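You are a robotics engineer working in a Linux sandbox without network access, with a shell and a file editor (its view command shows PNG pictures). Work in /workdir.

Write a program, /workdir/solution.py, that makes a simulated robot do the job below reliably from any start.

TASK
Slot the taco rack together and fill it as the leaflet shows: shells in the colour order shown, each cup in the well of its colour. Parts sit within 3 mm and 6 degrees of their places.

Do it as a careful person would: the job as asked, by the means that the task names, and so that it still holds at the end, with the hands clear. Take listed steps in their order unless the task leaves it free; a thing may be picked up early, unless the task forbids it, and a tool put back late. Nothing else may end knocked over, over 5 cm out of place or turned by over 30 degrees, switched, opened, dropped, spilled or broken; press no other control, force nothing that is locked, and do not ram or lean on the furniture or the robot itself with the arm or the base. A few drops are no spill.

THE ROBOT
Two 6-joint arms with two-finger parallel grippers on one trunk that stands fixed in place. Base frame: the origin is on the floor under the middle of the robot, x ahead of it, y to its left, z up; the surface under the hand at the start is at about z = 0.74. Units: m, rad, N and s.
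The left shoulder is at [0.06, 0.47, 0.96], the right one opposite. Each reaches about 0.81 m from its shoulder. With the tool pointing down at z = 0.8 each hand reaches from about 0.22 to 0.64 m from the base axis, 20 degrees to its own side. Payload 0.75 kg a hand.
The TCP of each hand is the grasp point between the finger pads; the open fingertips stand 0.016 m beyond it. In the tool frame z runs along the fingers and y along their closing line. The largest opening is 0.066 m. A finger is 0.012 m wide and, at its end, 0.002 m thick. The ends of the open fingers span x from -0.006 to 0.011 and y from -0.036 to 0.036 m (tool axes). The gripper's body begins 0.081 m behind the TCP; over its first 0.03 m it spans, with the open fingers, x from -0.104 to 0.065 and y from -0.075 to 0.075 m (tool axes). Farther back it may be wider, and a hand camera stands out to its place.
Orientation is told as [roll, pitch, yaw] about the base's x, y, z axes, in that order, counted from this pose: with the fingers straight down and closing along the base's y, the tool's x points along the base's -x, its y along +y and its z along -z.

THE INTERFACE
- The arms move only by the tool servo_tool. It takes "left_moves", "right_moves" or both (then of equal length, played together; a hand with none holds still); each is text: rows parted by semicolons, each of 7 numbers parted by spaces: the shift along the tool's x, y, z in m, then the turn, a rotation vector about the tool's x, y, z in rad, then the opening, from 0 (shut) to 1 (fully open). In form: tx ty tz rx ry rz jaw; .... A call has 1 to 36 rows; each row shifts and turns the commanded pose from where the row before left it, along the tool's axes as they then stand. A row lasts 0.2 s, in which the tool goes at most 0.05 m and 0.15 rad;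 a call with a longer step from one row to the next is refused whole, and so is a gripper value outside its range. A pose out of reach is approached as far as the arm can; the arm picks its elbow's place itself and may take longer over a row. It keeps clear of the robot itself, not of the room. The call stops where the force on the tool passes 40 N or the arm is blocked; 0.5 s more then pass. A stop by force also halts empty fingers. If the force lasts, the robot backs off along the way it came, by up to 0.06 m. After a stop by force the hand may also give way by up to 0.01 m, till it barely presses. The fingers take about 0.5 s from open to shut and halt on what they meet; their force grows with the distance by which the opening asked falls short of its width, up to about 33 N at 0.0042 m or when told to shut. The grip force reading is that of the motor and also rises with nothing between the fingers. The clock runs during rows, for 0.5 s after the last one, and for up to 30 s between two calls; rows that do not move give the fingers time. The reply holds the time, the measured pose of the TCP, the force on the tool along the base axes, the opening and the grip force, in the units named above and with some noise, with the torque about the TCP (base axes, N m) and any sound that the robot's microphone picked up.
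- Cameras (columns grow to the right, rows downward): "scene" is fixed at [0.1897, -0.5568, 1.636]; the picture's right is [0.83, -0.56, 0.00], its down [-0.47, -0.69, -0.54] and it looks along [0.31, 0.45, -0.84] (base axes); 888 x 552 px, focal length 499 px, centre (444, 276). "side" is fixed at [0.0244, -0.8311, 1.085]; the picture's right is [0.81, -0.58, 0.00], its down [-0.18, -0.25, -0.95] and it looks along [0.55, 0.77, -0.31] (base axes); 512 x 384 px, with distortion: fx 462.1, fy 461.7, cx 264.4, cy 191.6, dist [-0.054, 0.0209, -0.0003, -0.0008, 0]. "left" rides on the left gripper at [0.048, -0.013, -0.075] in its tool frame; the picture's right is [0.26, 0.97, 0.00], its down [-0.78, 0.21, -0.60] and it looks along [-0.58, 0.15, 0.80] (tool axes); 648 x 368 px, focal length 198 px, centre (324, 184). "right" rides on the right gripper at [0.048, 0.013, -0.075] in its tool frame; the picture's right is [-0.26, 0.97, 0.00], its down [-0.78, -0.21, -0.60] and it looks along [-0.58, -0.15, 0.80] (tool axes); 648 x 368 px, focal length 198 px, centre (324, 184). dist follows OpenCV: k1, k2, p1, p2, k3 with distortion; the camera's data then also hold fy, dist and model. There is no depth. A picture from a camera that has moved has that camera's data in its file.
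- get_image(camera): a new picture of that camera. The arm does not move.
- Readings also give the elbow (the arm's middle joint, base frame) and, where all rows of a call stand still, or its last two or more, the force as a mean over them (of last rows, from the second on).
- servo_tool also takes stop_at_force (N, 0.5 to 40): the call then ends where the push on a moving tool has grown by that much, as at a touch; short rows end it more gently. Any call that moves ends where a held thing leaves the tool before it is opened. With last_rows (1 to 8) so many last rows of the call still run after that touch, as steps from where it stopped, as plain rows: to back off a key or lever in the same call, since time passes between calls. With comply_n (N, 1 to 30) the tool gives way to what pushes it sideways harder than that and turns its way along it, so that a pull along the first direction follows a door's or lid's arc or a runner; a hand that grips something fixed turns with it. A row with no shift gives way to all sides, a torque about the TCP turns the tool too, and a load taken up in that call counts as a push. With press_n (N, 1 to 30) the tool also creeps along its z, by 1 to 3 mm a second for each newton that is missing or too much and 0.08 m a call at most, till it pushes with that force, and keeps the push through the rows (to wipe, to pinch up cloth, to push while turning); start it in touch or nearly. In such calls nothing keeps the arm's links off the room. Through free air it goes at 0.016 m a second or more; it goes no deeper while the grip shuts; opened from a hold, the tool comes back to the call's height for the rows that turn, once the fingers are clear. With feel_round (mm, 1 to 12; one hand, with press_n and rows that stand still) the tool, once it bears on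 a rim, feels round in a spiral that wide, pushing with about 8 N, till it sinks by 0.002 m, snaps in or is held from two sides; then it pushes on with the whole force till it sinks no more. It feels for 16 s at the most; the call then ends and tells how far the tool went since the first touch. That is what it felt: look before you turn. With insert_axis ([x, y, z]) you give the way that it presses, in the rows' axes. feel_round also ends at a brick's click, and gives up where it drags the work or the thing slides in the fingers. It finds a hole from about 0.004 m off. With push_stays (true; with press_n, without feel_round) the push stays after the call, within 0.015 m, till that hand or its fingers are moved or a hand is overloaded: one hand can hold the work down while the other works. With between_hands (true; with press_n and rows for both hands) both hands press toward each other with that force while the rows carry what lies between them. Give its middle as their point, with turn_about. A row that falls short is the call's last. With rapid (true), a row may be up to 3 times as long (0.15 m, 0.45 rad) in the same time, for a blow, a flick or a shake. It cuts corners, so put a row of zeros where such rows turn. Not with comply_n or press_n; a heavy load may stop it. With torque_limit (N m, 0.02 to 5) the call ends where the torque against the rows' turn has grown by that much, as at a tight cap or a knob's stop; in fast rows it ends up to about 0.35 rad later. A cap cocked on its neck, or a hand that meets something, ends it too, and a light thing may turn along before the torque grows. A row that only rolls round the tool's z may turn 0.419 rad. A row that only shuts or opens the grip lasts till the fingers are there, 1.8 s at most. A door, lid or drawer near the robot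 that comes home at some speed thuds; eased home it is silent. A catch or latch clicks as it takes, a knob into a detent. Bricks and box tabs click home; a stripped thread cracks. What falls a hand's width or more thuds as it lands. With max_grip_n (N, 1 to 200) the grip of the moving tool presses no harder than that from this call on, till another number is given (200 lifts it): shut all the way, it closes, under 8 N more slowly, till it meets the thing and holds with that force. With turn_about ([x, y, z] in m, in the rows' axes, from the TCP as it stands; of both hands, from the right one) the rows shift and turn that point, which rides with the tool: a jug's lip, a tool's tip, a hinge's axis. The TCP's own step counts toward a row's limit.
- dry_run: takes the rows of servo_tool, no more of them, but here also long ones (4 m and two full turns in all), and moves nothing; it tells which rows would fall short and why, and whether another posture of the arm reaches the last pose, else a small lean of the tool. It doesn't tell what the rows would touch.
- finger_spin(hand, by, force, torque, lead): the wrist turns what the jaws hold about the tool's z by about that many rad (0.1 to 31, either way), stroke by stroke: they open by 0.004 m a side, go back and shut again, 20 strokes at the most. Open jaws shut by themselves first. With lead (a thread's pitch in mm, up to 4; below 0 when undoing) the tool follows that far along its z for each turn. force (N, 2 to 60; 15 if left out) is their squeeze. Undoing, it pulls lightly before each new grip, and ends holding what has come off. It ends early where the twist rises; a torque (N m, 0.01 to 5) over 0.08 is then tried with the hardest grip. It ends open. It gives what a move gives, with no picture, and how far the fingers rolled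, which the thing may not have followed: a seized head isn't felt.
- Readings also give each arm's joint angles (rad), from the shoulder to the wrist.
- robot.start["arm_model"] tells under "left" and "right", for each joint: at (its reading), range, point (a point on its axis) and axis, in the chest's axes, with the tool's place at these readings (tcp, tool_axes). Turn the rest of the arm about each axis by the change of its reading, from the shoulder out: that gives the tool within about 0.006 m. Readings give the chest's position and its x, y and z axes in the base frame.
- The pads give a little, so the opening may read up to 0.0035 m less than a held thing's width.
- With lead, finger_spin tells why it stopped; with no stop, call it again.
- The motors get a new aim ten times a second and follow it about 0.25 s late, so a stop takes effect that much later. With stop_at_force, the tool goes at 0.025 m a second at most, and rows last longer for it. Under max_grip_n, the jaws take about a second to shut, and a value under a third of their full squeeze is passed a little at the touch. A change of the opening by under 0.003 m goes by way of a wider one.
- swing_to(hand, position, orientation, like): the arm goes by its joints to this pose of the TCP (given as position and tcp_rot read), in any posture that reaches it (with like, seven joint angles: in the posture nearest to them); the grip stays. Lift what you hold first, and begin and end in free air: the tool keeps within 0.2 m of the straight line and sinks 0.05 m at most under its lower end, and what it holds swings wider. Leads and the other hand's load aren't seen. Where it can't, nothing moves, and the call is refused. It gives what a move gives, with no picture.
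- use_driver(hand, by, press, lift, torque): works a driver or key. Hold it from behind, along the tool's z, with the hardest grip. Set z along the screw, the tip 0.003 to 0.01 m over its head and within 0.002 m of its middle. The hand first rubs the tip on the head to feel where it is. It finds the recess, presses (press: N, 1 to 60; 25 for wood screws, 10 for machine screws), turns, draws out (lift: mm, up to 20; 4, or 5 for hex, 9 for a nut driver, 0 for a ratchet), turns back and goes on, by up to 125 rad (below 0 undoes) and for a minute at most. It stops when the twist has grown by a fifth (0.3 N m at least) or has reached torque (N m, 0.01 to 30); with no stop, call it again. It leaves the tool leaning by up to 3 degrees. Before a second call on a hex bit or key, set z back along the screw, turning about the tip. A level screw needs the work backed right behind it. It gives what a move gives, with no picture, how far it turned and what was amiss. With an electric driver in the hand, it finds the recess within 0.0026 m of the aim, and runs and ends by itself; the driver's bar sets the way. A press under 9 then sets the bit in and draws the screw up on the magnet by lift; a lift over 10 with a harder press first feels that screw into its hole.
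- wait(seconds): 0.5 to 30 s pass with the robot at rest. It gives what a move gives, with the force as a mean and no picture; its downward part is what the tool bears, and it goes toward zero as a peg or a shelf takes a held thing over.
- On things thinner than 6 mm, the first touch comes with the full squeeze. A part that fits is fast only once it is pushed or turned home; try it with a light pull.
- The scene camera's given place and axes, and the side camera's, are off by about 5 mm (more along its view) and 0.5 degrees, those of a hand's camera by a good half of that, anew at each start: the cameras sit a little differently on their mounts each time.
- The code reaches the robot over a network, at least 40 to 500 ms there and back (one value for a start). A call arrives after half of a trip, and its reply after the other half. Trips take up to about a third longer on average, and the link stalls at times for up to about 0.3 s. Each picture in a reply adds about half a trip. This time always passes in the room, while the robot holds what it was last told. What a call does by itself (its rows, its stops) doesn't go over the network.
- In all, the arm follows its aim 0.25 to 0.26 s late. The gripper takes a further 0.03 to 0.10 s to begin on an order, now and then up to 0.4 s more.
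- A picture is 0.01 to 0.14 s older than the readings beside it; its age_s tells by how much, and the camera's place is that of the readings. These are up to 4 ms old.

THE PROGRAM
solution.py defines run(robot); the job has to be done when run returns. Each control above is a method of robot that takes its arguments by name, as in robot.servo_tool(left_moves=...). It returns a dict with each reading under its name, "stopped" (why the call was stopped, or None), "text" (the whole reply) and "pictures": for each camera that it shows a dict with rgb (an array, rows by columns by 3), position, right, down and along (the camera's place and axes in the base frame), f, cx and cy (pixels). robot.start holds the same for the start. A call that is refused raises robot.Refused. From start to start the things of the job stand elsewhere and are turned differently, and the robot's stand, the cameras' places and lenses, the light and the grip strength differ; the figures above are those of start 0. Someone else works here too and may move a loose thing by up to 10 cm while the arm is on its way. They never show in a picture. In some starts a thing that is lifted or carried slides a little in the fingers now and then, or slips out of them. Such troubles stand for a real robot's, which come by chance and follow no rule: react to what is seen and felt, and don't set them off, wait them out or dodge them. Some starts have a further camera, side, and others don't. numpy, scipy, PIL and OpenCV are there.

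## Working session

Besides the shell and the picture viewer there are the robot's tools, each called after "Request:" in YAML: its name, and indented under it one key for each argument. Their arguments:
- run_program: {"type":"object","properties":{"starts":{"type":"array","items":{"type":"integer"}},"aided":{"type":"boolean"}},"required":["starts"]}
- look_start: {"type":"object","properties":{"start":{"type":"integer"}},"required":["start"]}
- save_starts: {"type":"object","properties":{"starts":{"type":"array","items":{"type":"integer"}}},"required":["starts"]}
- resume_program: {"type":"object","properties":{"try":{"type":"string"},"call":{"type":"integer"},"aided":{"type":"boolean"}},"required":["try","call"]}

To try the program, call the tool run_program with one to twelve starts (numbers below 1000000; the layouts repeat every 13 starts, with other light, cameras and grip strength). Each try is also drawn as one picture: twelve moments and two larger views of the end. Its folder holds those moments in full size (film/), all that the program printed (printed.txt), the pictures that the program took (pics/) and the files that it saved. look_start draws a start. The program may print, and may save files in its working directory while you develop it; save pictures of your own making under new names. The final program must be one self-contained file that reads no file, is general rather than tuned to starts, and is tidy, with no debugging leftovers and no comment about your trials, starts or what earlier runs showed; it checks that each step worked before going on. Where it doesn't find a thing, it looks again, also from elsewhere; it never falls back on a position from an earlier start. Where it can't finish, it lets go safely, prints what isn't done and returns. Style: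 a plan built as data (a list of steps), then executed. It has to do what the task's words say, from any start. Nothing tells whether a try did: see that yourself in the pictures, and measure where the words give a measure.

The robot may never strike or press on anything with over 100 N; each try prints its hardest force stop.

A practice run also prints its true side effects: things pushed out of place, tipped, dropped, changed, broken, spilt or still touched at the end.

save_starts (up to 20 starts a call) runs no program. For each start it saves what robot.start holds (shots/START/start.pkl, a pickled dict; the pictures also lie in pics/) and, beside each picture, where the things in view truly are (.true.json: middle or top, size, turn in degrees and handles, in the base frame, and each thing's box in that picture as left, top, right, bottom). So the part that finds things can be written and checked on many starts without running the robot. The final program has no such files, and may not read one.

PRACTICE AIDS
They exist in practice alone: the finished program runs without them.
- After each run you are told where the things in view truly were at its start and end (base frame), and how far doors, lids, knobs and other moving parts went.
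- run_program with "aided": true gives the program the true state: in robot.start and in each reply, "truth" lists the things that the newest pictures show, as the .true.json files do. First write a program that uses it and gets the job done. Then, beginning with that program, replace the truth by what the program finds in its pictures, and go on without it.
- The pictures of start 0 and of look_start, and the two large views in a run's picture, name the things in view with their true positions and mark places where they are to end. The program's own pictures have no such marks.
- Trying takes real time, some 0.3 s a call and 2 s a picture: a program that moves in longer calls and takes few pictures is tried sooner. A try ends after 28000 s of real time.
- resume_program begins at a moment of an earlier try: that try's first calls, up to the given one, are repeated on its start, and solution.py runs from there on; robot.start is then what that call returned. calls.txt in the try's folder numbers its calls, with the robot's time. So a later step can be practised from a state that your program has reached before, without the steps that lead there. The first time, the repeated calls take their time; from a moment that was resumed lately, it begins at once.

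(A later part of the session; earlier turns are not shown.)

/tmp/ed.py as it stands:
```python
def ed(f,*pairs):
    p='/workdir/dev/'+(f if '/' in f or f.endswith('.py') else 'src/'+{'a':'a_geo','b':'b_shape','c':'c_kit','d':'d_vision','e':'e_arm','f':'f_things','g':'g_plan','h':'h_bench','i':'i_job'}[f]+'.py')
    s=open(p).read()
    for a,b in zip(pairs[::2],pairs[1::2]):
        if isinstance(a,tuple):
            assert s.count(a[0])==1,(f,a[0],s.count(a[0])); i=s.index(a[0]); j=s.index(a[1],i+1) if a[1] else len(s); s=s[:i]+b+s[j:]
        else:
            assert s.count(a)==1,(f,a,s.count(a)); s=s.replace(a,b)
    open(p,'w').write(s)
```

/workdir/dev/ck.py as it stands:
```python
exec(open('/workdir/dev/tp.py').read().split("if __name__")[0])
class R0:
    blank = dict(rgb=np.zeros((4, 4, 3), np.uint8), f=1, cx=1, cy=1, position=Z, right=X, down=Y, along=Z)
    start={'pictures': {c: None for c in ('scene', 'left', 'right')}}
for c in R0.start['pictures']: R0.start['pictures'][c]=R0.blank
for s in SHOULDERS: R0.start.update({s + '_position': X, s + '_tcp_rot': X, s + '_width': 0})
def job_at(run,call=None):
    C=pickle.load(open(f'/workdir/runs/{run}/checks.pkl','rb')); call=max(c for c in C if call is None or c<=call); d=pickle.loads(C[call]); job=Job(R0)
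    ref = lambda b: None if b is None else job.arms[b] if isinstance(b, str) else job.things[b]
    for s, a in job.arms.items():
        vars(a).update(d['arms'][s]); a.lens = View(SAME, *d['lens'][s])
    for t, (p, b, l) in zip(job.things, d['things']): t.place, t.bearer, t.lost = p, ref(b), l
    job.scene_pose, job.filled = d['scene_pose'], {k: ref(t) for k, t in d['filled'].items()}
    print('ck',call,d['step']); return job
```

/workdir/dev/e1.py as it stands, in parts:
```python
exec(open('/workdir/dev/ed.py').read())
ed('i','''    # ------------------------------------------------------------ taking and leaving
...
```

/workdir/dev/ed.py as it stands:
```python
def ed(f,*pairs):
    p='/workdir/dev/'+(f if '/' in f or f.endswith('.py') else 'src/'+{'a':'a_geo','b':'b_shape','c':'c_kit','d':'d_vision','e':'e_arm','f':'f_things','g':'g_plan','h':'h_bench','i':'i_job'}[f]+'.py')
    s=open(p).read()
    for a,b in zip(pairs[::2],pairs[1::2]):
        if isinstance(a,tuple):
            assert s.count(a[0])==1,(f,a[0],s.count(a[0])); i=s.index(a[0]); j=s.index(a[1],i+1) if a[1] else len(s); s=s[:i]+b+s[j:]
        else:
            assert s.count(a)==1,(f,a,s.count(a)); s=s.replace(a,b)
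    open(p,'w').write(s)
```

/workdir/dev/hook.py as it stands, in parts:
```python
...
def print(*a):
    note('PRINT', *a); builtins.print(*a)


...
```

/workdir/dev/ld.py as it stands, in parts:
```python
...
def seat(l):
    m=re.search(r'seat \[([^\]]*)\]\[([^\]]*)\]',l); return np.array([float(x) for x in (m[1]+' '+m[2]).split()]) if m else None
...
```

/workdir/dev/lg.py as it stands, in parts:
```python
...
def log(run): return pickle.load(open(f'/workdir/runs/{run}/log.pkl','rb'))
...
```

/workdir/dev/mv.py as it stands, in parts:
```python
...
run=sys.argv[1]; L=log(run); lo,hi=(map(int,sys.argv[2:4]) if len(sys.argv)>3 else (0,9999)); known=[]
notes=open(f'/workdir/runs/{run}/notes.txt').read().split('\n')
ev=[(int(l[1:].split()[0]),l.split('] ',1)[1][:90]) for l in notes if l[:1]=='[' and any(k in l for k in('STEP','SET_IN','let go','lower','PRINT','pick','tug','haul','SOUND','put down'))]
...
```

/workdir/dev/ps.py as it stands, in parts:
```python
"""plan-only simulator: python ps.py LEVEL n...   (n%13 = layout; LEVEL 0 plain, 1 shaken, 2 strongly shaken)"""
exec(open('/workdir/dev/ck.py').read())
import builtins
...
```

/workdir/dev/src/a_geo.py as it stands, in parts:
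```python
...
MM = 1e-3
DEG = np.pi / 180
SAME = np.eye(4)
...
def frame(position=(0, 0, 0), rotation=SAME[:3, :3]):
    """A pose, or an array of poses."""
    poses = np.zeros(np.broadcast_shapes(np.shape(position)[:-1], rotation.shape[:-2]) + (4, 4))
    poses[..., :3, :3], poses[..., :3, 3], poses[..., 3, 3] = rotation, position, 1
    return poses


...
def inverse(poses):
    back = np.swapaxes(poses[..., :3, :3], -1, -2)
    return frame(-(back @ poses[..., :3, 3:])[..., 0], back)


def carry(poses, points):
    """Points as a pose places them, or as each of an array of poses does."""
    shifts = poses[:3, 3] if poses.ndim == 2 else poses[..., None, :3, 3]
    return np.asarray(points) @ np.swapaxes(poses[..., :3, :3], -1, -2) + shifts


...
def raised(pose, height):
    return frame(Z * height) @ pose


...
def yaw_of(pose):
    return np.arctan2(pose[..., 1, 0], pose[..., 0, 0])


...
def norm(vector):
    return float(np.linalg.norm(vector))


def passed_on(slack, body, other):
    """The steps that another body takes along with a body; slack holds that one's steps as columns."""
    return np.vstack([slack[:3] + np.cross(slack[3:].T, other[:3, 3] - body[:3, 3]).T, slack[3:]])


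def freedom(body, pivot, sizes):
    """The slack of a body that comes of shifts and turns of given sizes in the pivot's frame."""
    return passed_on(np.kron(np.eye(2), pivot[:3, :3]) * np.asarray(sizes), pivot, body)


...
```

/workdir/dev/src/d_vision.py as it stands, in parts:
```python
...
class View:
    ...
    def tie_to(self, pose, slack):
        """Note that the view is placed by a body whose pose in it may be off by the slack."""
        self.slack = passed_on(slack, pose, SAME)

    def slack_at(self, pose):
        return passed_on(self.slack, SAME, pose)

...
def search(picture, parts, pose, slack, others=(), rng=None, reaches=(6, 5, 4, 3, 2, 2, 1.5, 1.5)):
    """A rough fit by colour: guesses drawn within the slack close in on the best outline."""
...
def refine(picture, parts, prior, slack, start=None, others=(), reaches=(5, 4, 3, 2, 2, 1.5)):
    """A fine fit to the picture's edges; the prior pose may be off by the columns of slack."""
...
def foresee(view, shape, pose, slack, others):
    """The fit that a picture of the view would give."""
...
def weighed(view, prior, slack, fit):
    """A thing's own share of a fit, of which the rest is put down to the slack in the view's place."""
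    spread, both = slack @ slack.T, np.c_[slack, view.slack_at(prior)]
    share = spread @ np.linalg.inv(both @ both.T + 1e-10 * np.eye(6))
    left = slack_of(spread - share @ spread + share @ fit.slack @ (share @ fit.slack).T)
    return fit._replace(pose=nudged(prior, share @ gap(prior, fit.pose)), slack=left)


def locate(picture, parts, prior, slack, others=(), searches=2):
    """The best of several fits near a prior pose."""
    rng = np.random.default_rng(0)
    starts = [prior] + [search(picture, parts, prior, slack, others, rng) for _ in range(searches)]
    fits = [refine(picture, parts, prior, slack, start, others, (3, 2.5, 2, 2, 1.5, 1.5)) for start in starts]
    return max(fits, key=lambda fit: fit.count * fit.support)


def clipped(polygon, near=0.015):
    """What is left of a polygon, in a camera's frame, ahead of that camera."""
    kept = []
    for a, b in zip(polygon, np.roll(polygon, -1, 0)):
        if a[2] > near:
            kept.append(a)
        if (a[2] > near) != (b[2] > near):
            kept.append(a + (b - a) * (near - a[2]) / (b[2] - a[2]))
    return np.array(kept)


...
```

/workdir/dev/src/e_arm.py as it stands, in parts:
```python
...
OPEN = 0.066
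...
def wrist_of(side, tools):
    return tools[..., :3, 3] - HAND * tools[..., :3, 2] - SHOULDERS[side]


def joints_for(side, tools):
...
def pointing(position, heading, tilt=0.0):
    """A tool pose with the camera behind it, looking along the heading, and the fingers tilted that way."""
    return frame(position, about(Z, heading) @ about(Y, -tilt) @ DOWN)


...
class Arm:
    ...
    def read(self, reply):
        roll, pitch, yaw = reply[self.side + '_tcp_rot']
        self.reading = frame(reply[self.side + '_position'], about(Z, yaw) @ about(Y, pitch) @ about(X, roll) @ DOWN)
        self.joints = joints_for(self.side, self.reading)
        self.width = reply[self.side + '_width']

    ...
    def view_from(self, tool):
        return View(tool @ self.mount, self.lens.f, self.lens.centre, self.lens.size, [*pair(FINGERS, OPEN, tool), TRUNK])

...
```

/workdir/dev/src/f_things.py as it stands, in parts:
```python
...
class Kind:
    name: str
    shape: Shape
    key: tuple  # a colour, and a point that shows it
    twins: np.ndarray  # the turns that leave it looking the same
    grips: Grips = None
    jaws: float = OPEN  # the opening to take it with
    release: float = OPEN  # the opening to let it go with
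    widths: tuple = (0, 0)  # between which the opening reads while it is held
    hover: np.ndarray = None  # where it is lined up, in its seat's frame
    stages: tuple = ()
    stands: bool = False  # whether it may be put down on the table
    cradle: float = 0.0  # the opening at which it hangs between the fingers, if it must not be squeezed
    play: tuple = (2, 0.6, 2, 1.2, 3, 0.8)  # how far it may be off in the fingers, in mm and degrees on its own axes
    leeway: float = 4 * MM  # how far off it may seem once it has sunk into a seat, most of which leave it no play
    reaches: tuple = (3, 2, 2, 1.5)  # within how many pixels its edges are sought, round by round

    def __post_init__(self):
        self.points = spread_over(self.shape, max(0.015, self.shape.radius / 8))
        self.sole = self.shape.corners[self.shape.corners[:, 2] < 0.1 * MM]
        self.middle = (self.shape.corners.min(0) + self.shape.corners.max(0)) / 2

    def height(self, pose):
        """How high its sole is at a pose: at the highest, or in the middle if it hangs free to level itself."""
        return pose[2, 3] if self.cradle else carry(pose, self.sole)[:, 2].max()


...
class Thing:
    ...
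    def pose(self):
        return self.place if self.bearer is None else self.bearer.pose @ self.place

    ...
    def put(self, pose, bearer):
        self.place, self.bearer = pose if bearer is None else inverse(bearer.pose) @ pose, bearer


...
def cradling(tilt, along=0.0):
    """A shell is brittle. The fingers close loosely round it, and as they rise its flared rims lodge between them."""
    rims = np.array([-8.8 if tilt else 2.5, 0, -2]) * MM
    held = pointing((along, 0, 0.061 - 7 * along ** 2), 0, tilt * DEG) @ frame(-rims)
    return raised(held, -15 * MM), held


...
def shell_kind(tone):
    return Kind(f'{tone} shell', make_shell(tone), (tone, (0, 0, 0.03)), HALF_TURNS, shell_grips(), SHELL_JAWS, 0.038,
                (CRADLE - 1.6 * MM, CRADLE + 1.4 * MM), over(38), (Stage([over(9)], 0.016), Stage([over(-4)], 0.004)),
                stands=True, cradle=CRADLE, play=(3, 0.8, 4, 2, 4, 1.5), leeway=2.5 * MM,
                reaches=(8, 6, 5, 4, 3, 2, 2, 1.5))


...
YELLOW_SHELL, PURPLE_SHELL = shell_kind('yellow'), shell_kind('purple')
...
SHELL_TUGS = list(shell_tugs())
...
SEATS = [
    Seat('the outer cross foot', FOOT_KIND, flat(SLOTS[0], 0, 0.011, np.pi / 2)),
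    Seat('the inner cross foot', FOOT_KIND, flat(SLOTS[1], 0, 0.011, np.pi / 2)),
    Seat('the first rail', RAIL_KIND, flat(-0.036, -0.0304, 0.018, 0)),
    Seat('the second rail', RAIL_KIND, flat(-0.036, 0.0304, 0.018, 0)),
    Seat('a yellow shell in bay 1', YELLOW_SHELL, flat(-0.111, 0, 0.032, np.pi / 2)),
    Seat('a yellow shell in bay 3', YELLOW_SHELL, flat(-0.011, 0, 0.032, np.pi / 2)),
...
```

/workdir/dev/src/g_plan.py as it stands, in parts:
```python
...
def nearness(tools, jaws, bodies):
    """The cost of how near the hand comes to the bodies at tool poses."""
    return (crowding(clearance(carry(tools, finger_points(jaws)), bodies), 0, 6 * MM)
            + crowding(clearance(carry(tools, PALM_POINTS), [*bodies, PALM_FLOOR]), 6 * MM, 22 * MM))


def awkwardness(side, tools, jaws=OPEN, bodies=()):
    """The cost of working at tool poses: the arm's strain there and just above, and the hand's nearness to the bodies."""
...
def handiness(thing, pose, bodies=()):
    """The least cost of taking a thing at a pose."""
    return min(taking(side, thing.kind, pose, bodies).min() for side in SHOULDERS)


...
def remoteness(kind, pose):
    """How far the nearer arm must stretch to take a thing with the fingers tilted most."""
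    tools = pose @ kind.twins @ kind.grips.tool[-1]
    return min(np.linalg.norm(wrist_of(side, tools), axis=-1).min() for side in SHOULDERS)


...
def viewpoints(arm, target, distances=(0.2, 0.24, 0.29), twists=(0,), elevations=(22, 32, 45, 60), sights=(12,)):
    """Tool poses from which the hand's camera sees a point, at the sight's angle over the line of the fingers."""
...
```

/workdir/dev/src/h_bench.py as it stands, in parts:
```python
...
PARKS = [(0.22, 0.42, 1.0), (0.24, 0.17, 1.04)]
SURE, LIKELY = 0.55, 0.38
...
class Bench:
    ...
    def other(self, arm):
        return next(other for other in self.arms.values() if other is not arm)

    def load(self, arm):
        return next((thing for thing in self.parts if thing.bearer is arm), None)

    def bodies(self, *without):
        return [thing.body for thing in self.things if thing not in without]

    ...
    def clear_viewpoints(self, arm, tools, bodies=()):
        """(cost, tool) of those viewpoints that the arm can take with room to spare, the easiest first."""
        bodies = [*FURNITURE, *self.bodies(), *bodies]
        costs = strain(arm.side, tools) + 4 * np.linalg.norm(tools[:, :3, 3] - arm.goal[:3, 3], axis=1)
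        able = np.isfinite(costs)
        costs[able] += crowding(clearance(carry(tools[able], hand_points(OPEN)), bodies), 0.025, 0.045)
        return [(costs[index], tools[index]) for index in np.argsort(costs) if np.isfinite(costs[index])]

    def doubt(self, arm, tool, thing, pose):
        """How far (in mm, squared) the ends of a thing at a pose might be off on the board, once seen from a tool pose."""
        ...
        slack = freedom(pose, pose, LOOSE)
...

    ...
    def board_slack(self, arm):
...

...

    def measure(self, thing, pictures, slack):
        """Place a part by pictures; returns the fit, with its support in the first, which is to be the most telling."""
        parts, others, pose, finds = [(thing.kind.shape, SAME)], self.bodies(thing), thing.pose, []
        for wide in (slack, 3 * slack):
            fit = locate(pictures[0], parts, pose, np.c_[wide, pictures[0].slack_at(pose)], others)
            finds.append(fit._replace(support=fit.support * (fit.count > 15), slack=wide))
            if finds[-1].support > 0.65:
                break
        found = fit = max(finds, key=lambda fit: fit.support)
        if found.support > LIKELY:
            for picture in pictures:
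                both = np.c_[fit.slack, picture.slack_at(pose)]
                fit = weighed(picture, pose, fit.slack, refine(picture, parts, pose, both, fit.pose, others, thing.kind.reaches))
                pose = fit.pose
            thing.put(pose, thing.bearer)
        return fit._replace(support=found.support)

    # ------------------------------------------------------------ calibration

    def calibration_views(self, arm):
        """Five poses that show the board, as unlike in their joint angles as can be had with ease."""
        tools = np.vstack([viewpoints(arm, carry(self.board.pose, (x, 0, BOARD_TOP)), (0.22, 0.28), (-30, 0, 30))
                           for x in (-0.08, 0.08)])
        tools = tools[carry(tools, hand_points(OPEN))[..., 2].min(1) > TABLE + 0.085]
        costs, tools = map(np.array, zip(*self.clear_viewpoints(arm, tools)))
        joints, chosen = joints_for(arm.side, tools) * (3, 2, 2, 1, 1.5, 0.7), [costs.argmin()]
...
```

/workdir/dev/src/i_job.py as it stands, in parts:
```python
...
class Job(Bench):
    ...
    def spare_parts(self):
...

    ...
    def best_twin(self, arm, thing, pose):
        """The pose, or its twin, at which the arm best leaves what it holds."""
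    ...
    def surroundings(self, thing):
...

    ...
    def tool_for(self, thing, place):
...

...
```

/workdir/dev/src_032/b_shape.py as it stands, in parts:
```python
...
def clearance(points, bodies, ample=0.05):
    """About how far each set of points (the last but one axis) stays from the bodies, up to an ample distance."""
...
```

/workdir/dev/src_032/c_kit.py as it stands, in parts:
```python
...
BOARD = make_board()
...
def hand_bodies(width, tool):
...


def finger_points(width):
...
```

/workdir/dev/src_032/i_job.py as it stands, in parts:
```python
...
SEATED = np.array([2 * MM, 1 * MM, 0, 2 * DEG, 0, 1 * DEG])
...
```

```bash
cd /workdir/dev; export OMP_NUM_THREADS=1 OPENBLAS_NUM_THREADS=1; python - <<'E'
exec(open('/workdir/dev/ed.py').read())
ed('h',('    def measure(','    # ------------------------------------------------------------ calibration'),'''    def measure(self, thing, pictures, slack):
        """Place a part by pictures; returns the fit, with its support in the first, which is to be the most telling."""
        def fit_to(picture, pose, slack):
            fit = locate(picture, [(thing.kind.shape, SAME)], pose, np.c_[slack, picture.slack_at(pose)],
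                         self.bodies(thing), thing.kind.reach)
            return weighed(picture, pose, slack, fit._replace(support=fit.support * (fit.count > 15)))

        best = fit_to(pictures[0], thing.pose, slack)
        if best.support < 0.65:
            best = max(best, fit_to(pictures[0], thing.pose, 3 * slack), key=lambda fit: fit.support)
        if best.support > LIKELY:
            for picture in pictures[1:]:
                fit = fit_to(picture, best.pose, best.slack)
                best = fit._replace(support=best.support) if fit.support > LIKELY else best
            thing.put(best.pose, thing.bearer)
        return best

''')
ed('f',"    reaches: tuple = (3, 2, 2, 1.5)  # within how many pixels its edges are sought, round by round\n","    reach: int = 3  # within how many pixels of where they should be its edges are first sought\n",
"leeway=2.5 * MM,\n                reaches=(8, 6, 5, 4, 3, 2, 2, 1.5))","leeway=2.5 * MM, reach=7)")
ed('d',('def locate(','def clipped'),'''def locate(picture, parts, prior, slack, others=(), reach=3):
    """The best of several fits near a prior pose: one from there, with a reach in pixels, and two from searches."""
    rng, reaches = np.random.default_rng(0), (3, 2.5, 2, 2, 1.5, 1.5)
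    fits = [refine(picture, parts, prior, slack, None, others, (*range(reach, 3, -1), *reaches))]
    fits += [refine(picture, parts, prior, slack, search(picture, parts, prior, slack, others, rng), others, reaches)
             for _ in range(2)]
    return max(fits, key=lambda fit: fit.count * fit.support)


''')
E
cat > w1.py <<'E'
exec(open('/workdir/dev/ck.py').read())
import re
def sig(job,arm,tool,thing,pose):
    view, shape, others = arm.view_from(tool), thing.kind.shape, job.bodies(thing, job.board) + job.other(arm).bodies
    view.tie_to(job.board.pose, foresee(view, BOARD, job.board.pose, job.board_slack(arm), [*others, (shape, pose)]).slack)
    slack = freedom(pose, pose, SEATED)
    fit = weighed(view, pose, slack, foresee(view, shape, pose, np.c_[slack, view.slack_at(pose)], others))
    return np.linalg.norm(pose[:3,:3].T@passed_on(fit.slack,pose,pose@frame(thing.kind.middle))[:3],axis=1)[:2]*1e3
for run,step in [a.split(':') for a in sys.argv[1:]]:
    notes=open(f'/workdir/runs/{run}/notes.txt').read(); i=notes.index('shell in bay '+step); m=re.search(r'\[(\d+) \d+s\] SET_IN',notes[i:]); job=job_at(run,int(m[1]))
    arm=next(a for a in job.arms.values() if job.load(a)); th=job.load(arm); seat=next(s for s in SEATS if s.name.endswith('bay '+step)); w=job.other(arm)
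    place=inverse(job.board.pose)@job.best_twin(arm,th,job.board.pose@seat.place); pose=job.board.pose@place
    tools=[job.tool_for(th,place@o) for o in (raised(th.kind.hover,.015),SAME)]; arm.goal=tools[1]; arm.joints=joints_for(arm.side,tools[1])-arm.offsets
    sweep=[b for t in (tools[1],raised(tools[0],.03)) for b in hand_bodies(th.kind.release,t)]
    print('board',job.board.pose[:2,3],yaw_of(job.board.pose)/DEG,'holder',arm.side,'own low',sig(job,arm,arm.goal,th,pose),'own high',sig(job,arm,raised(arm.goal,.05),th,pose))
    P=list(itertools.product(range(-60,61,20),(22,32,45,60,72,85),(.16,.2,.24,.29),(-60,-30,0,30,60),(12,24,36)))
    T=viewpoints(w,carry(pose,th.kind.middle),(.16,.2,.24,.29),(-60,-30,0,30,60),(22,32,45,60,72,85),(12,24,36))
    for a,bod,name in((w,[*sweep,*arm.bodies],'watcher'),(arm,[],'own')):
        if name=='own':
            w.goal=pointing(np.multiply(PARKS[0],(1,w.sign,1)),0); w.joints=joints_for(w.side,w.goal)-w.offsets; th.put(pose,job.board); T=viewpoints(a,carry(pose,th.kind.middle),(.16,.2,.24,.29),(-60,-30,0,30,60),(22,32,45,60,72,85),(12,24,36))
        t0=time.time(); O=job.clear_viewpoints(a,T,bod); t1=time.time(); O=O[:400]
        R=[(job.doubt(a,t,th,pose),c,i,t) for i,(c,t) in enumerate(O)]; print(name,len(O),'t %.1f %.1f'%(t1-t0,time.time()-t1))
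        idx=lambda t:P[int(np.abs(T-t).sum((1,2)).argmin())]
        for lab,f in(('all',lambda p:True),('no twist',lambda p:p[3]==0),('old',lambda p:p[3]==0 and p[4]==12 and p[1]<=60 and p[2]>.17)):
            for d,c,i,t in sorted([r for r in R if f(idx(r[3]))],key=lambda r:r[1]+10*r[0])[:1]: print('   ',lab,'doubt %.2f cost %.1f rank %d'%(d,c,i),idx(t),sig(job,a,t,th,pose),(carry(inverse(pose),(t@a.mount)[:3,3])*100).round())
E
(python w1.py 032_start149:3 032_start155:2 031_start154:1 > /tmp/o1 & python w1.py 032_start143:2 032_start156:2 032_start150:4 > /tmp/o2; wait); cat /tmp/o1 /tmp/o2
```

```text
ck 384 set in a yellow shell in bay 3
board [ 0.41 -0.03] 152.71672704988623 holder right own low [0.41 0.35] own high [0.54 0.41]
watcher 122 t 0.1 1.1
    all doubt 3.28 cost 1.1 rank 50 (40, 32, 0.29, -30, 12) [0.5 0.7] [-8. 23. 19.]
    no twist doubt 3.37 cost 1.7 rank 61 (40, 22, 0.24, 0, 12) [0.5  0.97] [-5. 22. 12.]
    old doubt 3.37 cost 1.7 rank 61 (40, 22, 0.24, 0, 12) [0.5  0.97] [-5. 22. 12.]
own 400 t 0.1 2.7
    all doubt 2.21 cost 0.6 rank 393 (-60, 45, 0.16, -60, 12) [0.5  0.45] [-6.  9. 15.]
    no twist doubt 2.32 cost 0.4 rank 37 (40, 60, 0.2, 0, 24) [0.43 0.57] [-9. -5. 20.]
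    old doubt 2.42 cost 0.4 rank 106 (-20, 60, 0.2, 0, 12) [0.46 0.56] [-9.  5. 20.]
ck 371 set in a purple shell in bay 2
board [ 0.38 -0.13] 172.765123237075 holder right own low [0.41 0.44] own high [0.41 0.42]
watcher 75 t 0.0 0.5
    all doubt 4.01 cost 1.1 rank 29 (40, 32, 0.29, 60, 12) [0.56 0.75] [ 9. 21. 21.]
    no twist doubt 4.13 cost 0.4 rank 2 (-40, 32, 0.29, 0, 12) [0.76 0.57] [25. -0. 18.]
    old doubt 4.13 cost 0.4 rank 2 (-40, 32, 0.29, 0, 12) [0.76 0.57] [25. -0. 18.]
own 400 t 0.0 2.3
    all doubt 2.34 cost 0.4 rank 64 (40, 60, 0.2, -30, 24) [0.46 0.47] [-9. -4. 21.]
    no twist doubt 2.36 cost 0.4 rank 202 (60, 45, 0.2, 0, 24) [0.46 0.47] [-13.  -4.  17.]
    old doubt 2.89 cost 0.4 rank 178 (20, 60, 0.2, 0, 12) [0.53 0.75] [-9.  4. 20.]
ck 374 set in a yellow shell in bay 1
board [ 0.33 -0.08] 69.89239793599235 holder right own low [0.51 0.57] own high [0.54 0.4 ]
watcher 105 t 0.1 0.7
    all doubt 3.38 cost 2.2 rank 32 (-20, 32, 0.29, -60, 12) [0.54 0.64] [-12.  20.  20.]
    no twist doubt 3.86 cost 2.1 rank 21 (-40, 22, 0.24, 0, 12) [0.55 1.05] [ 0. 22. 12.]
    old doubt 3.86 cost 2.1 rank 21 (-40, 22, 0.24, 0, 12) [0.55 1.05] [ 0. 22. 12.]
own 400 t 0.0 2.0
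    all doubt 2.05 cost 0.4 rank 335 (40, 45, 0.2, 0, 12) [0.38 0.35] [  5. -13.  17.]
    no twist doubt 2.05 cost 0.4 rank 335 (40, 45, 0.2, 0, 12) [0.38 0.35] [  5. -13.  17.]
    old doubt 2.05 cost 0.4 rank 335 (40, 45, 0.2, 0, 12) [0.38 0.35] [  5. -13.  17.]
ck 420 set in a purple shell in bay 2
board [ 0.36 -0.08] -99.51285712271078 holder right own low [0.44 0.45] own high [0.4  0.42]
watcher 127 t 0.2 1.2
    all doubt 3.86 cost 0.5 rank 5 (40, 32, 0.29, 0, 12) [0.79 0.51] [24. -4. 18.]
    no twist doubt 3.86 cost 0.5 rank 5 (40, 32, 0.29, 0, 12) [0.79 0.51] [24. -4. 18.]
    old doubt 3.86 cost 0.5 rank 5 (40, 32, 0.29, 0, 12) [0.79 0.51] [24. -4. 18.]
own 400 t 0.1 3.5
    all doubt 2.28 cost 0.4 rank 121 (40, 72, 0.2, 60, 12) [0.41 0.52] [ 2.  5. 22.]
    no twist doubt 2.34 cost 0.4 rank 16 (-40, 60, 0.2, 0, 24) [0.46 0.41] [ 9.  4. 20.]
    old doubt 2.51 cost 0.4 rank 110 (-20, 60, 0.2, 0, 12) [0.47 0.59] [ 7.  7. 20.]
ck 370 set in a purple shell in bay 2
board [ 0.36 -0.08] -98.74645710173198 holder right own low [0.56 0.6 ] own high [0.53 0.4 ]
watcher 94 t 0.2 0.9
    all doubt 4.06 cost 0.7 rank 9 (-20, 32, 0.29, -30, 12) [0.65 0.72] [ 11. -21.  19.]
    no twist doubt 4.28 cost 0.4 rank 2 (40, 22, 0.29, 0, 12) [0.96 0.55] [27. -4. 14.]
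    old doubt 4.28 cost 0.4 rank 2 (40, 22, 0.29, 0, 12) [0.96 0.55] [27. -4. 14.]
own 400 t 0.0 3.4
    all doubt 2.04 cost 0.3 rank 4 (-20, 72, 0.16, 0, 12) [0.5  0.59] [ 4.  3. 18.]
    no twist doubt 2.04 cost 0.3 rank 4 (-20, 72, 0.16, 0, 12) [0.5  0.59] [ 4.  3. 18.]
    old doubt 2.55 cost 0.4 rank 134 (-20, 60, 0.2, 0, 12) [0.5  0.57] [ 7.  7. 20.]
ck 541 set in a purple shell in bay 4
board [ 0.33 -0.13] 75.72725211818491 holder right own low [0.51 0.35] own high [0.58 0.41]
watcher 95 t 0.1 0.9
    all doubt 3.09 cost 0.8 rank 8 (-40, 32, 0.29, -60, 12) [0.42 0.56] [  6. -22.  21.]
    no twist doubt 3.26 cost 0.8 rank 7 (-20, 32, 0.29, 0, 12) [0.51 0.6 ] [  9. -23.  18.]
    old doubt 3.26 cost 0.8 rank 7 (-20, 32, 0.29, 0, 12) [0.51 0.6 ] [  9. -23.  18.]
own 400 t 0.1 2.1
    all doubt 2.19 cost 0.4 rank 216 (40, 72, 0.2, 60, 12) [0.4  0.49] [ 2.  5. 22.]
    no twist doubt 2.34 cost 0.4 rank 177 (-20, 72, 0.2, 0, 12) [0.47 0.5 ] [ 4.  5. 22.]
    old doubt 2.57 cost 0.4 rank 238 (-20, 60, 0.2, 0, 12) [0.48 0.59] [ 7.  7. 20.]
```

```bash
cd /workdir/dev; export OMP_NUM_THREADS=1 OPENBLAS_NUM_THREADS=1; sed -n 58,100p src/c_kit.py; python - <<'E'
exec(open('/workdir/dev/lib.py').read())
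nb=[(YELLOW_SHELL.shape,frame((0,s*.05,0))) for s in(1,-1)]
for tilt in (0,12,24,35):
    held=cradling(tilt)[1]
    print('tilt',tilt)
    for d in (4,8,11,15): print('  depth',d,[round(float(clearance(carry(raised(held,-d*MM),finger_points(j*MM)),nb))*1e3,1) for j in (38,40,42,45)])
E
```

```text
def make_finger(side):
    """A finger, a little oversize, with its tip's inner edge in the plane y = 0."""
    sections = [(17, -2.5, 9.5, -0.7, 2.7), (-24, -17, 17, 2.8, 20.2), (-38, -22, 20.5, 4.3, 25),
                (-42.5, -24, 25, 4.8, 26.5), (-49, -26, 28.5, 5.3, 26.5), (-56, -28, 28, 6, 26.5),
                (-61, -28, 23, 6.3, 27), (-72, -28, 23, 6.3, 40)]
    rings = [np.array([(back, inner, z), (back, outer, z), (front, outer, z), (front, inner, z)]) * [1, side, 1] * MM
             for z, back, front, inner, outer in sections]
    return Shape(skin([ring[::side] for ring in rings]))


def make_finger_edges(side):
    """The straight edges of a finger that its hand's camera sees against the table."""
    edges = [((-3.01, 0.26, 11.58), (-24.58, 6.23, -48.26), -X), ((9.03, 4.56, 10.41), (15.9, 19.15, -23.42), X + Y / 3),
             ((24.12, 8.71, -44.31), (23.95, 20.05, -42.66), X + Z), ((7.43, 0.01, 15.73), (-0.07, -0.2, 15.32), Z),
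             ((5.98, 7.36, -55.81), (13.88, 7.56, -55.74), Z)]
    mirror = np.array([1, side, 1])
    return Shape([], lines=[(a * mirror * MM, b * mirror * MM, X - Z, out * mirror, 'grey') for a, b, out in edges],
                 spacing=0.7 * MM)


FINGERS = {side: make_finger(side) for side in (1, -1)}
FINGER_EDGES = {side: make_finger_edges(side) for side in (1, -1)}
PALM = Shape(prism(oblong(0.169, 0.150, (-0.0195, 0)), -0.130, -0.081))
WRIST = Shape(prism(circle(0.055, count=8), -0.260, -0.130))
LINK = Shape(prism(circle(0.05, count=8), -0.04, 0.33))
TRUNK = (Shape(prism(oblong(0.4, 1.6, (TABLE_FRONT - 0.2, 0)), TABLE, 0.838)), SAME)
FURNITURE = [(Shape(prism(oblong(2, 3), TABLE - 0.04, TABLE)), SAME), TRUNK]
PALM_POINTS = np.vstack([spread_over(PALM, 0.03), WRIST.corners])
FINGER_POINTS = np.array([(3 + side * (5 + 0.28 * back), 2 + 0.39 * back, 15.5 - back)
                          for back in np.arange(0, 70, 7) for side in (-1, 1)]) * MM


def pair(fingers, width, tool=SAME):
    return [(shape, tool @ frame(Y * side * width / 2)) for side, shape in fingers.items()]


def hand_bodies(width, tool):
    return pair(FINGERS, width, tool) + [(PALM, tool), (WRIST, tool)]


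def finger_points(width):
    return np.vstack([(FINGER_POINTS + Y * width / 2) * (1, side, 1) for side in (1, -1)])
tilt 0
  depth 4 [3.1, 2.1, 1.1, -0.4]
  depth 8 [2.5, 2.5, 1.7, 0.2]
  depth 11 [0.4, -0.5, -0.5, -0.5]
  depth 15 [0.9, -0.1, -1.1, -2.5]
tilt 12
  depth 4 [1.1, 1.1, 1.1, -0.3]
  depth 8 [0.7, -0.3, -1.3, -2.8]
  depth 11 [0.4, -0.5, -0.9, -2.4]
  depth 15 [-1.9, -2.6, -2.6, -2.6]
tilt 24
  depth 4 [0.9, -0.1, -1.1, -2.6]
  depth 8 [-0.8, -1.0, -1.0, -2.0]
  depth 11 [-1.6, -2.6, -3.1, -3.1]
  depth 15 [-1.1, -2.1, -3.1, -4.6]
tilt 35
  depth 4 [-1.7, -2.2, -2.2, -2.2]
  depth 8 [-1.2, -2.2, -3.2, -4.7]
  depth 11 [-0.8, -1.8, -2.8, -4.3]
  depth 15 [-2.7, -2.7, -2.7, -3.8]
```

```bash
cd /workdir/dev; grep -n "PRINT\|haul\|tug\|pick\|STEP" ../runs/032_start149/notes.txt | cut -c1-170 | tail -22; grep -n "PRINT" ../runs/032_start155/notes.txt | cut -c1-150 | head; grep "cand .*shell" ../runs/032_start149/notes.txt | cut -c1-250 | head -4
```

```text
138:[179 389s] pick notched rail left cost 1.24 grip 4 [55.5 41.6]
169:[236 494s] PRINT set in the second rail: the notched rail does not sit well
176:[246 525s] STEP slide the board to where the rack can be filled
177:[246 525s] haul (75.4, array([41., -3.]), 152, 'right', (0.05, np.float64(0.7741556778080376)), 14, ['green cup'])
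178:[246 525s] pick green cup left cost 0.00 grip 1 [28.5  5.9]
195:[285 619s] haul None
196:[285 619s] STEP set in a yellow shell in bay 1
197:[285 619s] pick yellow shell right cost 0.83 grip 1 [ 51.9 -24.7]
249:[375 762s] STEP set in a yellow shell in bay 3
250:[375 762s] pick yellow shell right cost 0.44 grip 1 [ 54.3 -36.6]
286:[434 861s] STEP set in a purple shell in bay 2
287:[434 861s] pick purple shell right cost 1.74 grip 1 [ 32.9 -12.4]
349:[532 1000s] STEP set in a purple shell in bay 4
350:[532 1000s] PRINT set in a purple shell in bay 4: no arm can get at the purple shell
352:[534 1004s] PRINT set in a purple shell in bay 4: no arm can get at the purple shell
354:[535 1006s] PRINT set in a purple shell in bay 4: no arm can get at the purple shell
356:[535 1006s] PRINT set in a purple shell in bay 4: no arm can get at the purple shell
358:[535 1006s] PRINT set in a purple shell in bay 4: no arm can get at the purple shell
360:[535 1006s] PRINT set in a purple shell in bay 4: no arm can get at the purple shell
361:[535 1006s] STEP put everything down and take the hands away
363:[537 1019s] PRINT Not done: set in a purple shell in bay 4; set in the red cup; set in the green cup; look the rack over; take the hands away
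364:[538 1019s] PRINT END 0,-1,0 0,0,0 0,0,0 0,0,0 1,1,1 -1,-3,1! -1,-1,1 -- -- --
53:[68 229s] PRINT slide the board to where the rack can be built: the green cup has been moved
196:[301 735s] PRINT set in a yellow shell in bay 1: the yellow shell does not sit well
271:[416 985s] PRINT set in a purple shell in bay 2: the purple shell does not sit well
278:[426 1019s] PRINT set in a purple shell in bay 2: no arm can get at the purple shell
285:[436 1054s] PRINT set in a purple shell in bay 2: no arm can get at the purple shell
292:[446 1090s] PRINT set in a purple shell in bay 2: no arm can get at the purple shell
299:[456 1125s] PRINT set in a purple shell in bay 2: no arm can get at the purple shell
306:[466 1160s] PRINT set in a purple shell in bay 2: no arm can get at the purple shell
309:[470 1180s] PRINT Not done: set in a purple shell in bay 2; set in a purple shell in bay 4; set in the red cup; set in the green cup; look the rac
310:[471 1180s] PRINT END 0,-2,0 1,1,0 0,-1,0 -1,0,0 -1,-1,1 1,-1,1 -1,5,1! -- -- --
[3 4s]   cand yellow shell 
[3 4s]   cand purple shell 0.82 [ 71 -29] T[ 0  4 -1] y1 t0 | 0.48 [ 70 -25] T[45  3 -1] y13 t0 | 0.44 [ 74 -29] T[-17 -20  -1] y26 t0 | 0.43 [ 71 -32] T[-31  -1  -1] y-21 t0 | 0.40 [ 68 -29] T[-29  18  -1] y-54 t0
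[6 32s]   cand yellow shell 0.82 [ 51 -25] T[ 4  2 -1] y-1 t0 | 0.77 [ 54 -37] T[ 4  4 -1] y-0 t0 | 0.60 [ 47 -30] T[-38  59  -1] y-71 t0 | 0.52 [ 55 -31] T[58  0 -1] y84 t0 | 0.51 [ 49 -33] T[53 17 -1] y-44 t0
[6 32s]   cand purple shell 0.83 [ 32 -12] T[ 2  4 -1] y-1 t0 | 0.82 [ 71 -29] T[ 2  3 -1] y2 t0 | 0.45 [ 30 -11] T[30  3 -1] y-0 t0
```

```bash
cd /workdir/dev; export OMP_NUM_THREADS=1 OPENBLAS_NUM_THREADS=1; python - <<'E'
exec(open('/workdir/dev/ck.py').read())
job=job_at('032_start149',532)
for t in job.things: print(t.kind.name,t.pose[:2,3].round(3),round(yaw_of(t.pose)/DEG),t.bearer and t.bearer.kind.name)
th=[t for t in job.spare_parts() if t.kind is PURPLE_SHELL][0]; bod=job.surroundings(th)
print('hand',handiness(th,th.pose),handiness(th,th.pose,bod),remoteness(th.kind,th.pose))
for side,tug in itertools.product(['right'],SHELL_TUGS):
    a=awkwardness(side,th.pose@tug.way,tug.jaws).max(); b=awkwardness(side,th.pose@tug.way,tug.jaws,bod).max(); after=th.pose@tug.after
    if np.isfinite(a): print(round(np.arccos(-tug.way[0][2,2])/DEG),'draw'*(tug.closed<OPEN),a.round(1),b.round(1),'gain',round(1e3*(remoteness(th.kind,th.pose)-remoteness(th.kind,after)),1),handiness(th,after,bod), [t.kind.name for t in job.things if t is not th and np.isinf(nearness(th.pose@tug.way,tug.jaws,[t.body])).any()])
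for tug in SHELL_TUGS[-6:]: print(np.linalg.norm(wrist_of('right',th.pose@tug.way),axis=1), joints_for('right',th.pose@tug.way[0]))
E
```

```text
ck 532 set in a purple shell in bay 4
board [ 0.41 -0.03] 153 None
holder [0.56 0.36] 0 None
turntable [9. 0.] 0 None
leaflet [ 0.7  -0.67] 13 None
cross foot [ 0.54 -0.1 ] -117 board
cross foot [0.34 0.01] -118 board
notched rail [ 0.45 -0.01] 153 board
notched rail [ 0.42 -0.07] 153 board
yellow shell [ 0.5  -0.08] 63 board
yellow shell [ 0.42 -0.03] 64 board
purple shell [ 0.72 -0.29] 94 None
purple shell [ 0.46 -0.05] 63 board
red cup [0.4  0.28] 15 None
green cup [0.24 0.16] -135 None
hand inf inf 0.6704823718748169
[0.67 0.67 0.67 0.67] [ 0.06  1.4   0.2   0.61  1.55 -1.59]
[0.67 0.67 0.67 0.67] [ 0.03  1.43  0.2   0.73  1.55 -1.63]
[0.67 0.67 0.68 0.68] [ 0.01  1.45  0.2   0.84  1.56 -1.67]
[0.72 0.72 0.75 0.75] [ 0.46  1.4   0.2  -0.57  1.77  1.91]
[0.73 0.73 0.76 0.76] [ 0.48  1.42  0.2  -0.68  1.81  1.92]
[0.74 0.74 0.76 0.76] [ 0.5   1.44  0.2  -0.78  1.84  1.92]
```

```bash
cd /workdir/dev; export OMP_NUM_THREADS=1 OPENBLAS_NUM_THREADS=1; python - <<'E'
exec(open('/workdir/dev/lg.py').read())
def tr(n):
    T={}
    for f in glob.glob(f'/workdir/shots/{n}/pics/*.true.json'):
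        d=json.load(open(f)); d=d if isinstance(d,list) else d.get('things',d)
        for t in d: T[str(t['centre'])]=t
    return T.values()
for n in (6,19,32): print(n,[(t['centre'][:2],t['yaw']) for t in tr(n) if t['name']=='taco shell'])
for r in sorted(glob.glob('/workdir/runs/*')):
    n=int(r.split('start')[1])
    if n%13==6 and os.path.exists(r+'/log.pkl') if (os:=__import__('os')) else 0:
        L=log(r.split('/')[-1]); T={}
        for c in L[:8]:
            for t in c[2].get('truth') or []: T[str(t['centre'])]=t
        print(r[-14:],[(t['centre'][:2],t['yaw']) for t in T.values() if t['name']=='taco shell'])
E
grep -h "tug\|PRINT\|pick purple" ../runs/025_start136/notes.txt ../runs/*start19/notes.txt | cut -c1-140 | head -20; python ps.py 1 6 | cut -c1-160 | tail -12
```

```text
6 [([0.54, -0.362], 83.0), ([0.714, -0.289], 3.0), ([0.516, -0.245], -91.0), ([0.326, -0.121], 71.0)]
19 [([0.54, -0.362], 83.0), ([0.714, -0.289], 3.0), ([0.516, -0.245], -91.0), ([0.326, -0.121], 71.0)]
32 [([0.54, -0.362], 83.0), ([0.714, -0.289], 3.0), ([0.516, -0.245], -91.0), ([0.326, -0.121], 71.0)]
[117 284s] PRINT set in the outer cross foot: the cross foot does not sit well
[244 530s] tug yellow shell right [ 51.7 -24.7] 178.13 tilt 20.00
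[254 554s] tug yellow shell right [ 53.4 -22.5] 158.81 tilt 20.00
[264 575s] tug yellow shell right [ 55.  -20.6] 137.78 tilt 20.00
[274 595s] tug yellow shell right [ 53.6 -22.9] 158.98 tilt 20.00
[285 618s] tug yellow shell right [ 55.3 -20.9] 137.68 tilt 20.00
[296 641s] tug yellow shell right [ 54.2 -22.9] 157.84 tilt 20.00
[308 665s] tug yellow shell right [ 53.5 -25.5] 178.29 tilt 20.00
[318 686s] tug yellow shell right [ 55.5 -23.6] 160.67 tilt 20.00
[328 708s] PRINT set in a yellow shell in bay 1: no arm could take a yellow shell to its place
[331 713s] tug yellow shell right [ 54.  -36.5] 173.23 tilt 20.00
[342 736s] tug yellow shell right [ 56.7 -21.2] 138.11 tilt 20.00
[353 758s] tug yellow shell right [ 55.4 -23.5] 159.08 tilt 20.00
[363 778s] tug yellow shell right [ 54.8 -26.2] -179.23 tilt 20.00
[373 798s] tug yellow shell right [ 56.4 -24.1] 163.26 tilt 20.00
[384 821s] tug yellow shell right [ 57.5 -21.7] 140.33 tilt 20.00
[395 842s] tug yellow shell right [ 56.8 -23.8] 160.34 tilt 20.00
[405 862s] tug yellow shell right [ 56.2 -26.3] 179.81 tilt 20.00
[415 882s] PRINT set in a yellow shell in bay 1: no arm could take a yellow shell to its place
[417 885s] tug yellow shell right [ 56.9 -24. ] 158.96 tilt 20.00
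gc:L1/0
put(32,3,2)
HAULR14(48,9,-104)
cf:L3/0Traceback (most recent call last):
  File "<stdin>", line 14, in <module>
KeyError: 2
grep: ../runs/*start19/notes.txt: No such file or directory
Traceback (most recent call last):
  File "/workdir/dev/ps.py", line 72, in <module>
    run(R0); ok='is built' in T[-1]; tr=sum(x[0]=='!' for x in T)-1
    ~~~^^^^
  File "/workdir/dev/src/i_job.py", line 411, in run
    if not carry_out(job, step):
           ~~~~~~~~~^^^^^^^^^^^
  File "/workdir/dev/src/i_job.py", line 401, in carry_out
    step.action(job, *step.arguments)
    ~~~~~~~~~~~^^^^^^^^^^^^^^^^^^^^^^
  File "/workdir/dev/src/i_job.py", line 345, in install
    watchers = self.set_in(arm, thing, seat)
  File "/workdir/dev/src/i_job.py", line 305, in set_in
    self.line_up(arm, thing, watchers, aim @ kind.hover)
    ~~~~~~~~~~~~^^^^^^^^^^^^^^^^^^^^^^^^^^^^^^^^^^^^^^^^
  File "/workdir/dev/src/i_job.py", line 269, in line_up
    self.check_load(arm, thing, watchers)
    ~~~~~~~~~~~~~~~^^^^^^^^^^^^^^^^^^^^^^
  File "/workdir/dev/src/i_job.py", line 261, in check_load
    if self.measure_load(arm, thing, self.pictures_of_rack([*watchers, arm])) < LIKELY and not self.holds(arm, thing):
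       ~~~~~~~~~~~~~~~~~^^^^^^^^^^^^^^^^^^^^^^^^^^^^^^^^^^^^^^^^^^^^^^^^^^^^^
  File "/workdir/dev/src/i_job.py", line 75, in measure_load
    return self.measure(thing, pictures, np.c_[play, arm.wobble(thing.pose, 0.4), pictures[-1].slack_at(thing.pose)]).support
                                                                                  ~~~~~~~~^^^^
IndexError: list index out of range
```

```bash
cd /workdir/dev; cat ps.py; cat tp.py | head -30
```

```text
"""plan-only simulator: python ps.py LEVEL n...   (n%13 = layout; LEVEL 0 plain, 1 shaken, 2 strongly shaken)"""
exec(open('/workdir/dev/ck.py').read())
import builtins
TT={0:(52,-61),1:(52,-67),2:(53,-67),3:(53.5,-58),4:(52,-59),5:(51,-64),6:(52,-51),7:(51,-61),8:(53,-66),9:(53,-63),10:(52,-62),11:(57,-47),12:(53,-61)}
LEV=int(sys.argv[1]); T=[]; rng=None; VERB=len(sys.argv)==3
def ev(s):
    T.append(s)
    if VERB: builtins.print(s,flush=True)
def print(*a): ev('!'+' '.join(map(str,a))[:90]+'!')
xy=lambda p:'(%.0f,%.0f,%.0f)'%(p[0,3]*100,p[1,3]*100,yaw_of(p)/DEG)
def shake(p,mm,deg): return flat(*(p[:2,3]+rng.normal(0,mm*MM,2)),TABLE,yaw_of(p)+rng.normal(0,deg*DEG))
def send(a,aims): a.joints=joints_for(a.side,a.goal)
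def jaws(a,w,wait=True):
    a.jaw=w/OPEN; a.width=w if w else a.grab
def swing(a,p): a.goal=p; a.on_track=True; send(a,0)
Arm.send,Arm.set_jaws,Arm.swing=send,jaws,swing; Arm.look=lambda a:None; Arm.settle=lambda a,p,*k:a.shift(p); Arm.relax=lambda a:None
Job.survey=lambda j,*a:None; Job.calibrate=lambda j:j.withdraw(); Job.holds=lambda *a:True; Job.measure=lambda *a:.9; Job.sits=lambda *a,**k:True
Job.pictures_of_rack=lambda *a:[]; Job.close_look=lambda *a:[]
Job.sight=lambda j,*a,**k:np.zeros(6)
class Sc:
    def tone(s,*a): return np.ones((4,4),np.float32)
    def project(s,p): return np.full(p.shape[:-1]+(2,),2.)
    def shows(s,p): return np.ones(len(p),bool)
def watch(j,arm,thing,pose,bodies=()): j.park(arm); return True
Job.watch=watch
def lower(j,arm,thing,w,place):
    for st in thing.kind.stages:
        for o in st.way: arm.shift(j.tool_for(thing,place@o))
    arm.shift(j.tool_for(thing,place@nudged(SAME,rng.normal(0,1,6)*(.001,.0005,0,0,0,.01))))
    c=awkwardness(arm.side,arm.goal[None],thing.kind.release,j.surroundings(thing))[0]
    ev('>%.0f'%c); return True
Job.lower=lower
def wrapm(name,before=None,after=None):
    f=getattr(Job,name)
    def g(j,*a,**k):
        if before: before(j,*a)
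        r=f(j,*a,**k)
        if after: after(j,*a)
        return r
    setattr(Job,name,g)
def short(t): return t.kind.name[0]+t.kind.name.split()[1][0]
def bpick(j,t,c): j.arms[c.side].grab=np.mean(t.kind.widths); ev('%s:%s%d/%.0f'%(short(t),c.side[0].upper(),c.grip,c.cost)); N['lift']+=t.kind.cradle>0; N['worst']=max(N['worst'],c.cost)
def apick(j,t,c): t.place=t.place@nudged(SAME,rng.normal(0,1,6)*(.0015,0,.0015,0,.02,0))
wrapm('pick',bpick,apick)
def aput(j,a,t,p): t.place=shake(t.place,2,1.5); ev('put'+xy(t.pose))
wrapm('put_down',None,aput)
def atug(j,t,s,g): t.place=shake(t.place,3,3); ev(('DRAW' if g.closed<OPEN else 'TUG')+xy(t.pose)); N['tug']+=1
wrapm('tug',None,atug)
def bpull(j,h): j.arms[h.side].grab=.02
def apull(j,h): j.board.place=shake(j.board.place,4,1.5); ev('HAUL%s%d'%(h.side[0].upper(),h.steps)+xy(j.board.pose)); N['haul']+=1
wrapm('pull',bpull,apull)
def fits(j,t):
    o=[x.body for x in j.things if x.root is not t]
    return clearance(carry(t.pose,t.kind.points),o)>.012 and .24<t.pose[0,3]<.78
def setup(j,n):
    b,h,l,p=world(n%13); j.scene=Sc()
    for t,s in zip([j.board,j.holder,j.bystanders[1]],(b,h,l)): t.place,t.lost=s.place,False
    j.bystanders[0].place,j.bystanders[0].lost=flat(*np.array(TT[n%13])/100,TABLE,0),False
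    sh=[x.place for x in p[4:8]]; rng.shuffle(sh)
    for t,s in zip(j.parts[4:],sh+[x.place for x in p[8:]]): t.place,t.lost=s,False
    for t in [j.board,j.holder]+j.parts[4:]:
        P=t.place
        for k in range(30):
            t.place=shake(P,*[(3,1),(10,6),(25,15 if t in(j.board,j.holder) else 40)][LEV])
            if fits(j,t): break
        else: t.place=P
    for a in j.arms.values(): a.goal=pointing((.35,.2*a.sign,1.),0); a.on_track=True; a.width=OPEN; send(a,0)
PLAN[0]=Step("cal",Job.withdraw); R0.Refused=KeyError; _i=Job.__init__
for n in map(int,sys.argv[2:]):
    rng=np.random.default_rng(n); T.clear(); N=dict(lift=0,tug=0,haul=0,worst=0); t0=time.time()
    Job.__init__=lambda j,r:(_i(j,r),setup(j,n),globals().update(J=j))[0]
    run(R0); ok='is built' in T[-1]; tr=sum(x[0]=='!' for x in T)-1
    builtins.print(n,n%13,"OK" if ok else "FAIL","trouble",tr,*["%s %d"%kv for kv in N.items()],"maxleave",max([float(x[1:]) for x in T if x[0]==">"]+[0]),"%.0fs"%(time.time()-t0),*(["\n   "," ".join(k for k,g in itertools.groupby(T[:-1]))[:700]] if tr or not ok or N["haul"]>4 or N["lift"]>8 else []),flush=True)
import resource; builtins.print("peak MB", resource.getrusage(resource.RUSAGE_SELF).ru_maxrss//1024)
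exec(open('/workdir/dev/lib.py').read())
Ls=pickle.load(open('/workdir/dev/layouts.pkl','rb'))
def world(n):
    T=[]
    for t in Ls[n]:
        if not any(t['name']==u['name'] and norm(np.subtract(t['centre'],u['centre']))<.012 for u in T): T.append(t)
    g=lambda name:[level(tpose(t)) for t in T if t['name']==name]
    board=Thing(BOARD_KIND,g('taco board')[0]); H=g('slotted holder')[0]
    if carry(inverse(H),g('cross foot')[0][:3,3])[1]>0: H=H@HALF_TURNS[1]
    holder=Thing(HOLDER_KIND,H)
    parts=[Thing(k,frame((0,y,.006)),holder) for k,y in HOLDER_STOCK]
    sh=g('taco shell')
    parts+=[Thing(k,p) for k,p in zip([YELLOW_SHELL,PURPLE_SHELL]*2,sh)]+[Thing(RED_CUP,g('salsa cup')[0]),Thing(GREEN_CUP,g('guacamole cup')[0])]
    c=carry(board.pose,BOARD.corners); lf=Thing(LEAFLET_KIND,flat(c[:,0].max()+.02,board.pose[1,3],TABLE,0))
    return board,holder,lf,parts
def draw(things,ways=(),k=420):
    im=np.full((int(.75*k),int(1.15*k),3),255,np.uint8)
    P=lambda p:np.int32(np.c_[(.52-p[:,1])*k,(.87-p[:,0])*k])
    cv2.line(im,*map(tuple,P(np.array([[.17,.5],[.17,-.6]]))),(0,0,0))
    for w,c in ways: cv2.polylines(im,[P(carry(w,at_height(oblong(.34,.146),0)))],True,c,1); cv2.circle(im,tuple(P(carry(w,[[.1285,0,0]]))[0]),3,c,-1)
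    for t,c in things: cv2.polylines(im,[cv2.convexHull(P(carry(t.pose,t.kind.shape.corners)))],True,c,1)
    return im
if __name__=='__main__':
    ims=[]
    for n in map(int,sys.argv[1:]):
        board,holder,lf,parts=world(n); t0=time.time()
        h=plan_haul(board,SEATS,parts,[holder,lf],0)
        if h is None: print(n,'stay',building_effort(board.pose[None],SEATS,parts)); ims.append(draw([(t,(0,0,0)) for t in parts+[board,holder,lf]])); continue
        e=h.way[-1]
        print(n,'cost %.1f effort %.1f'%(h.cost,building_effort(e[None],SEATS,parts)[0]),e[:2,3],round(yaw_of(e)/DEG),h.side,h.pinch[1],h.steps,[t.kind.name for t in h.in_the_way],'%.1fs'%(time.time()-t0))
```

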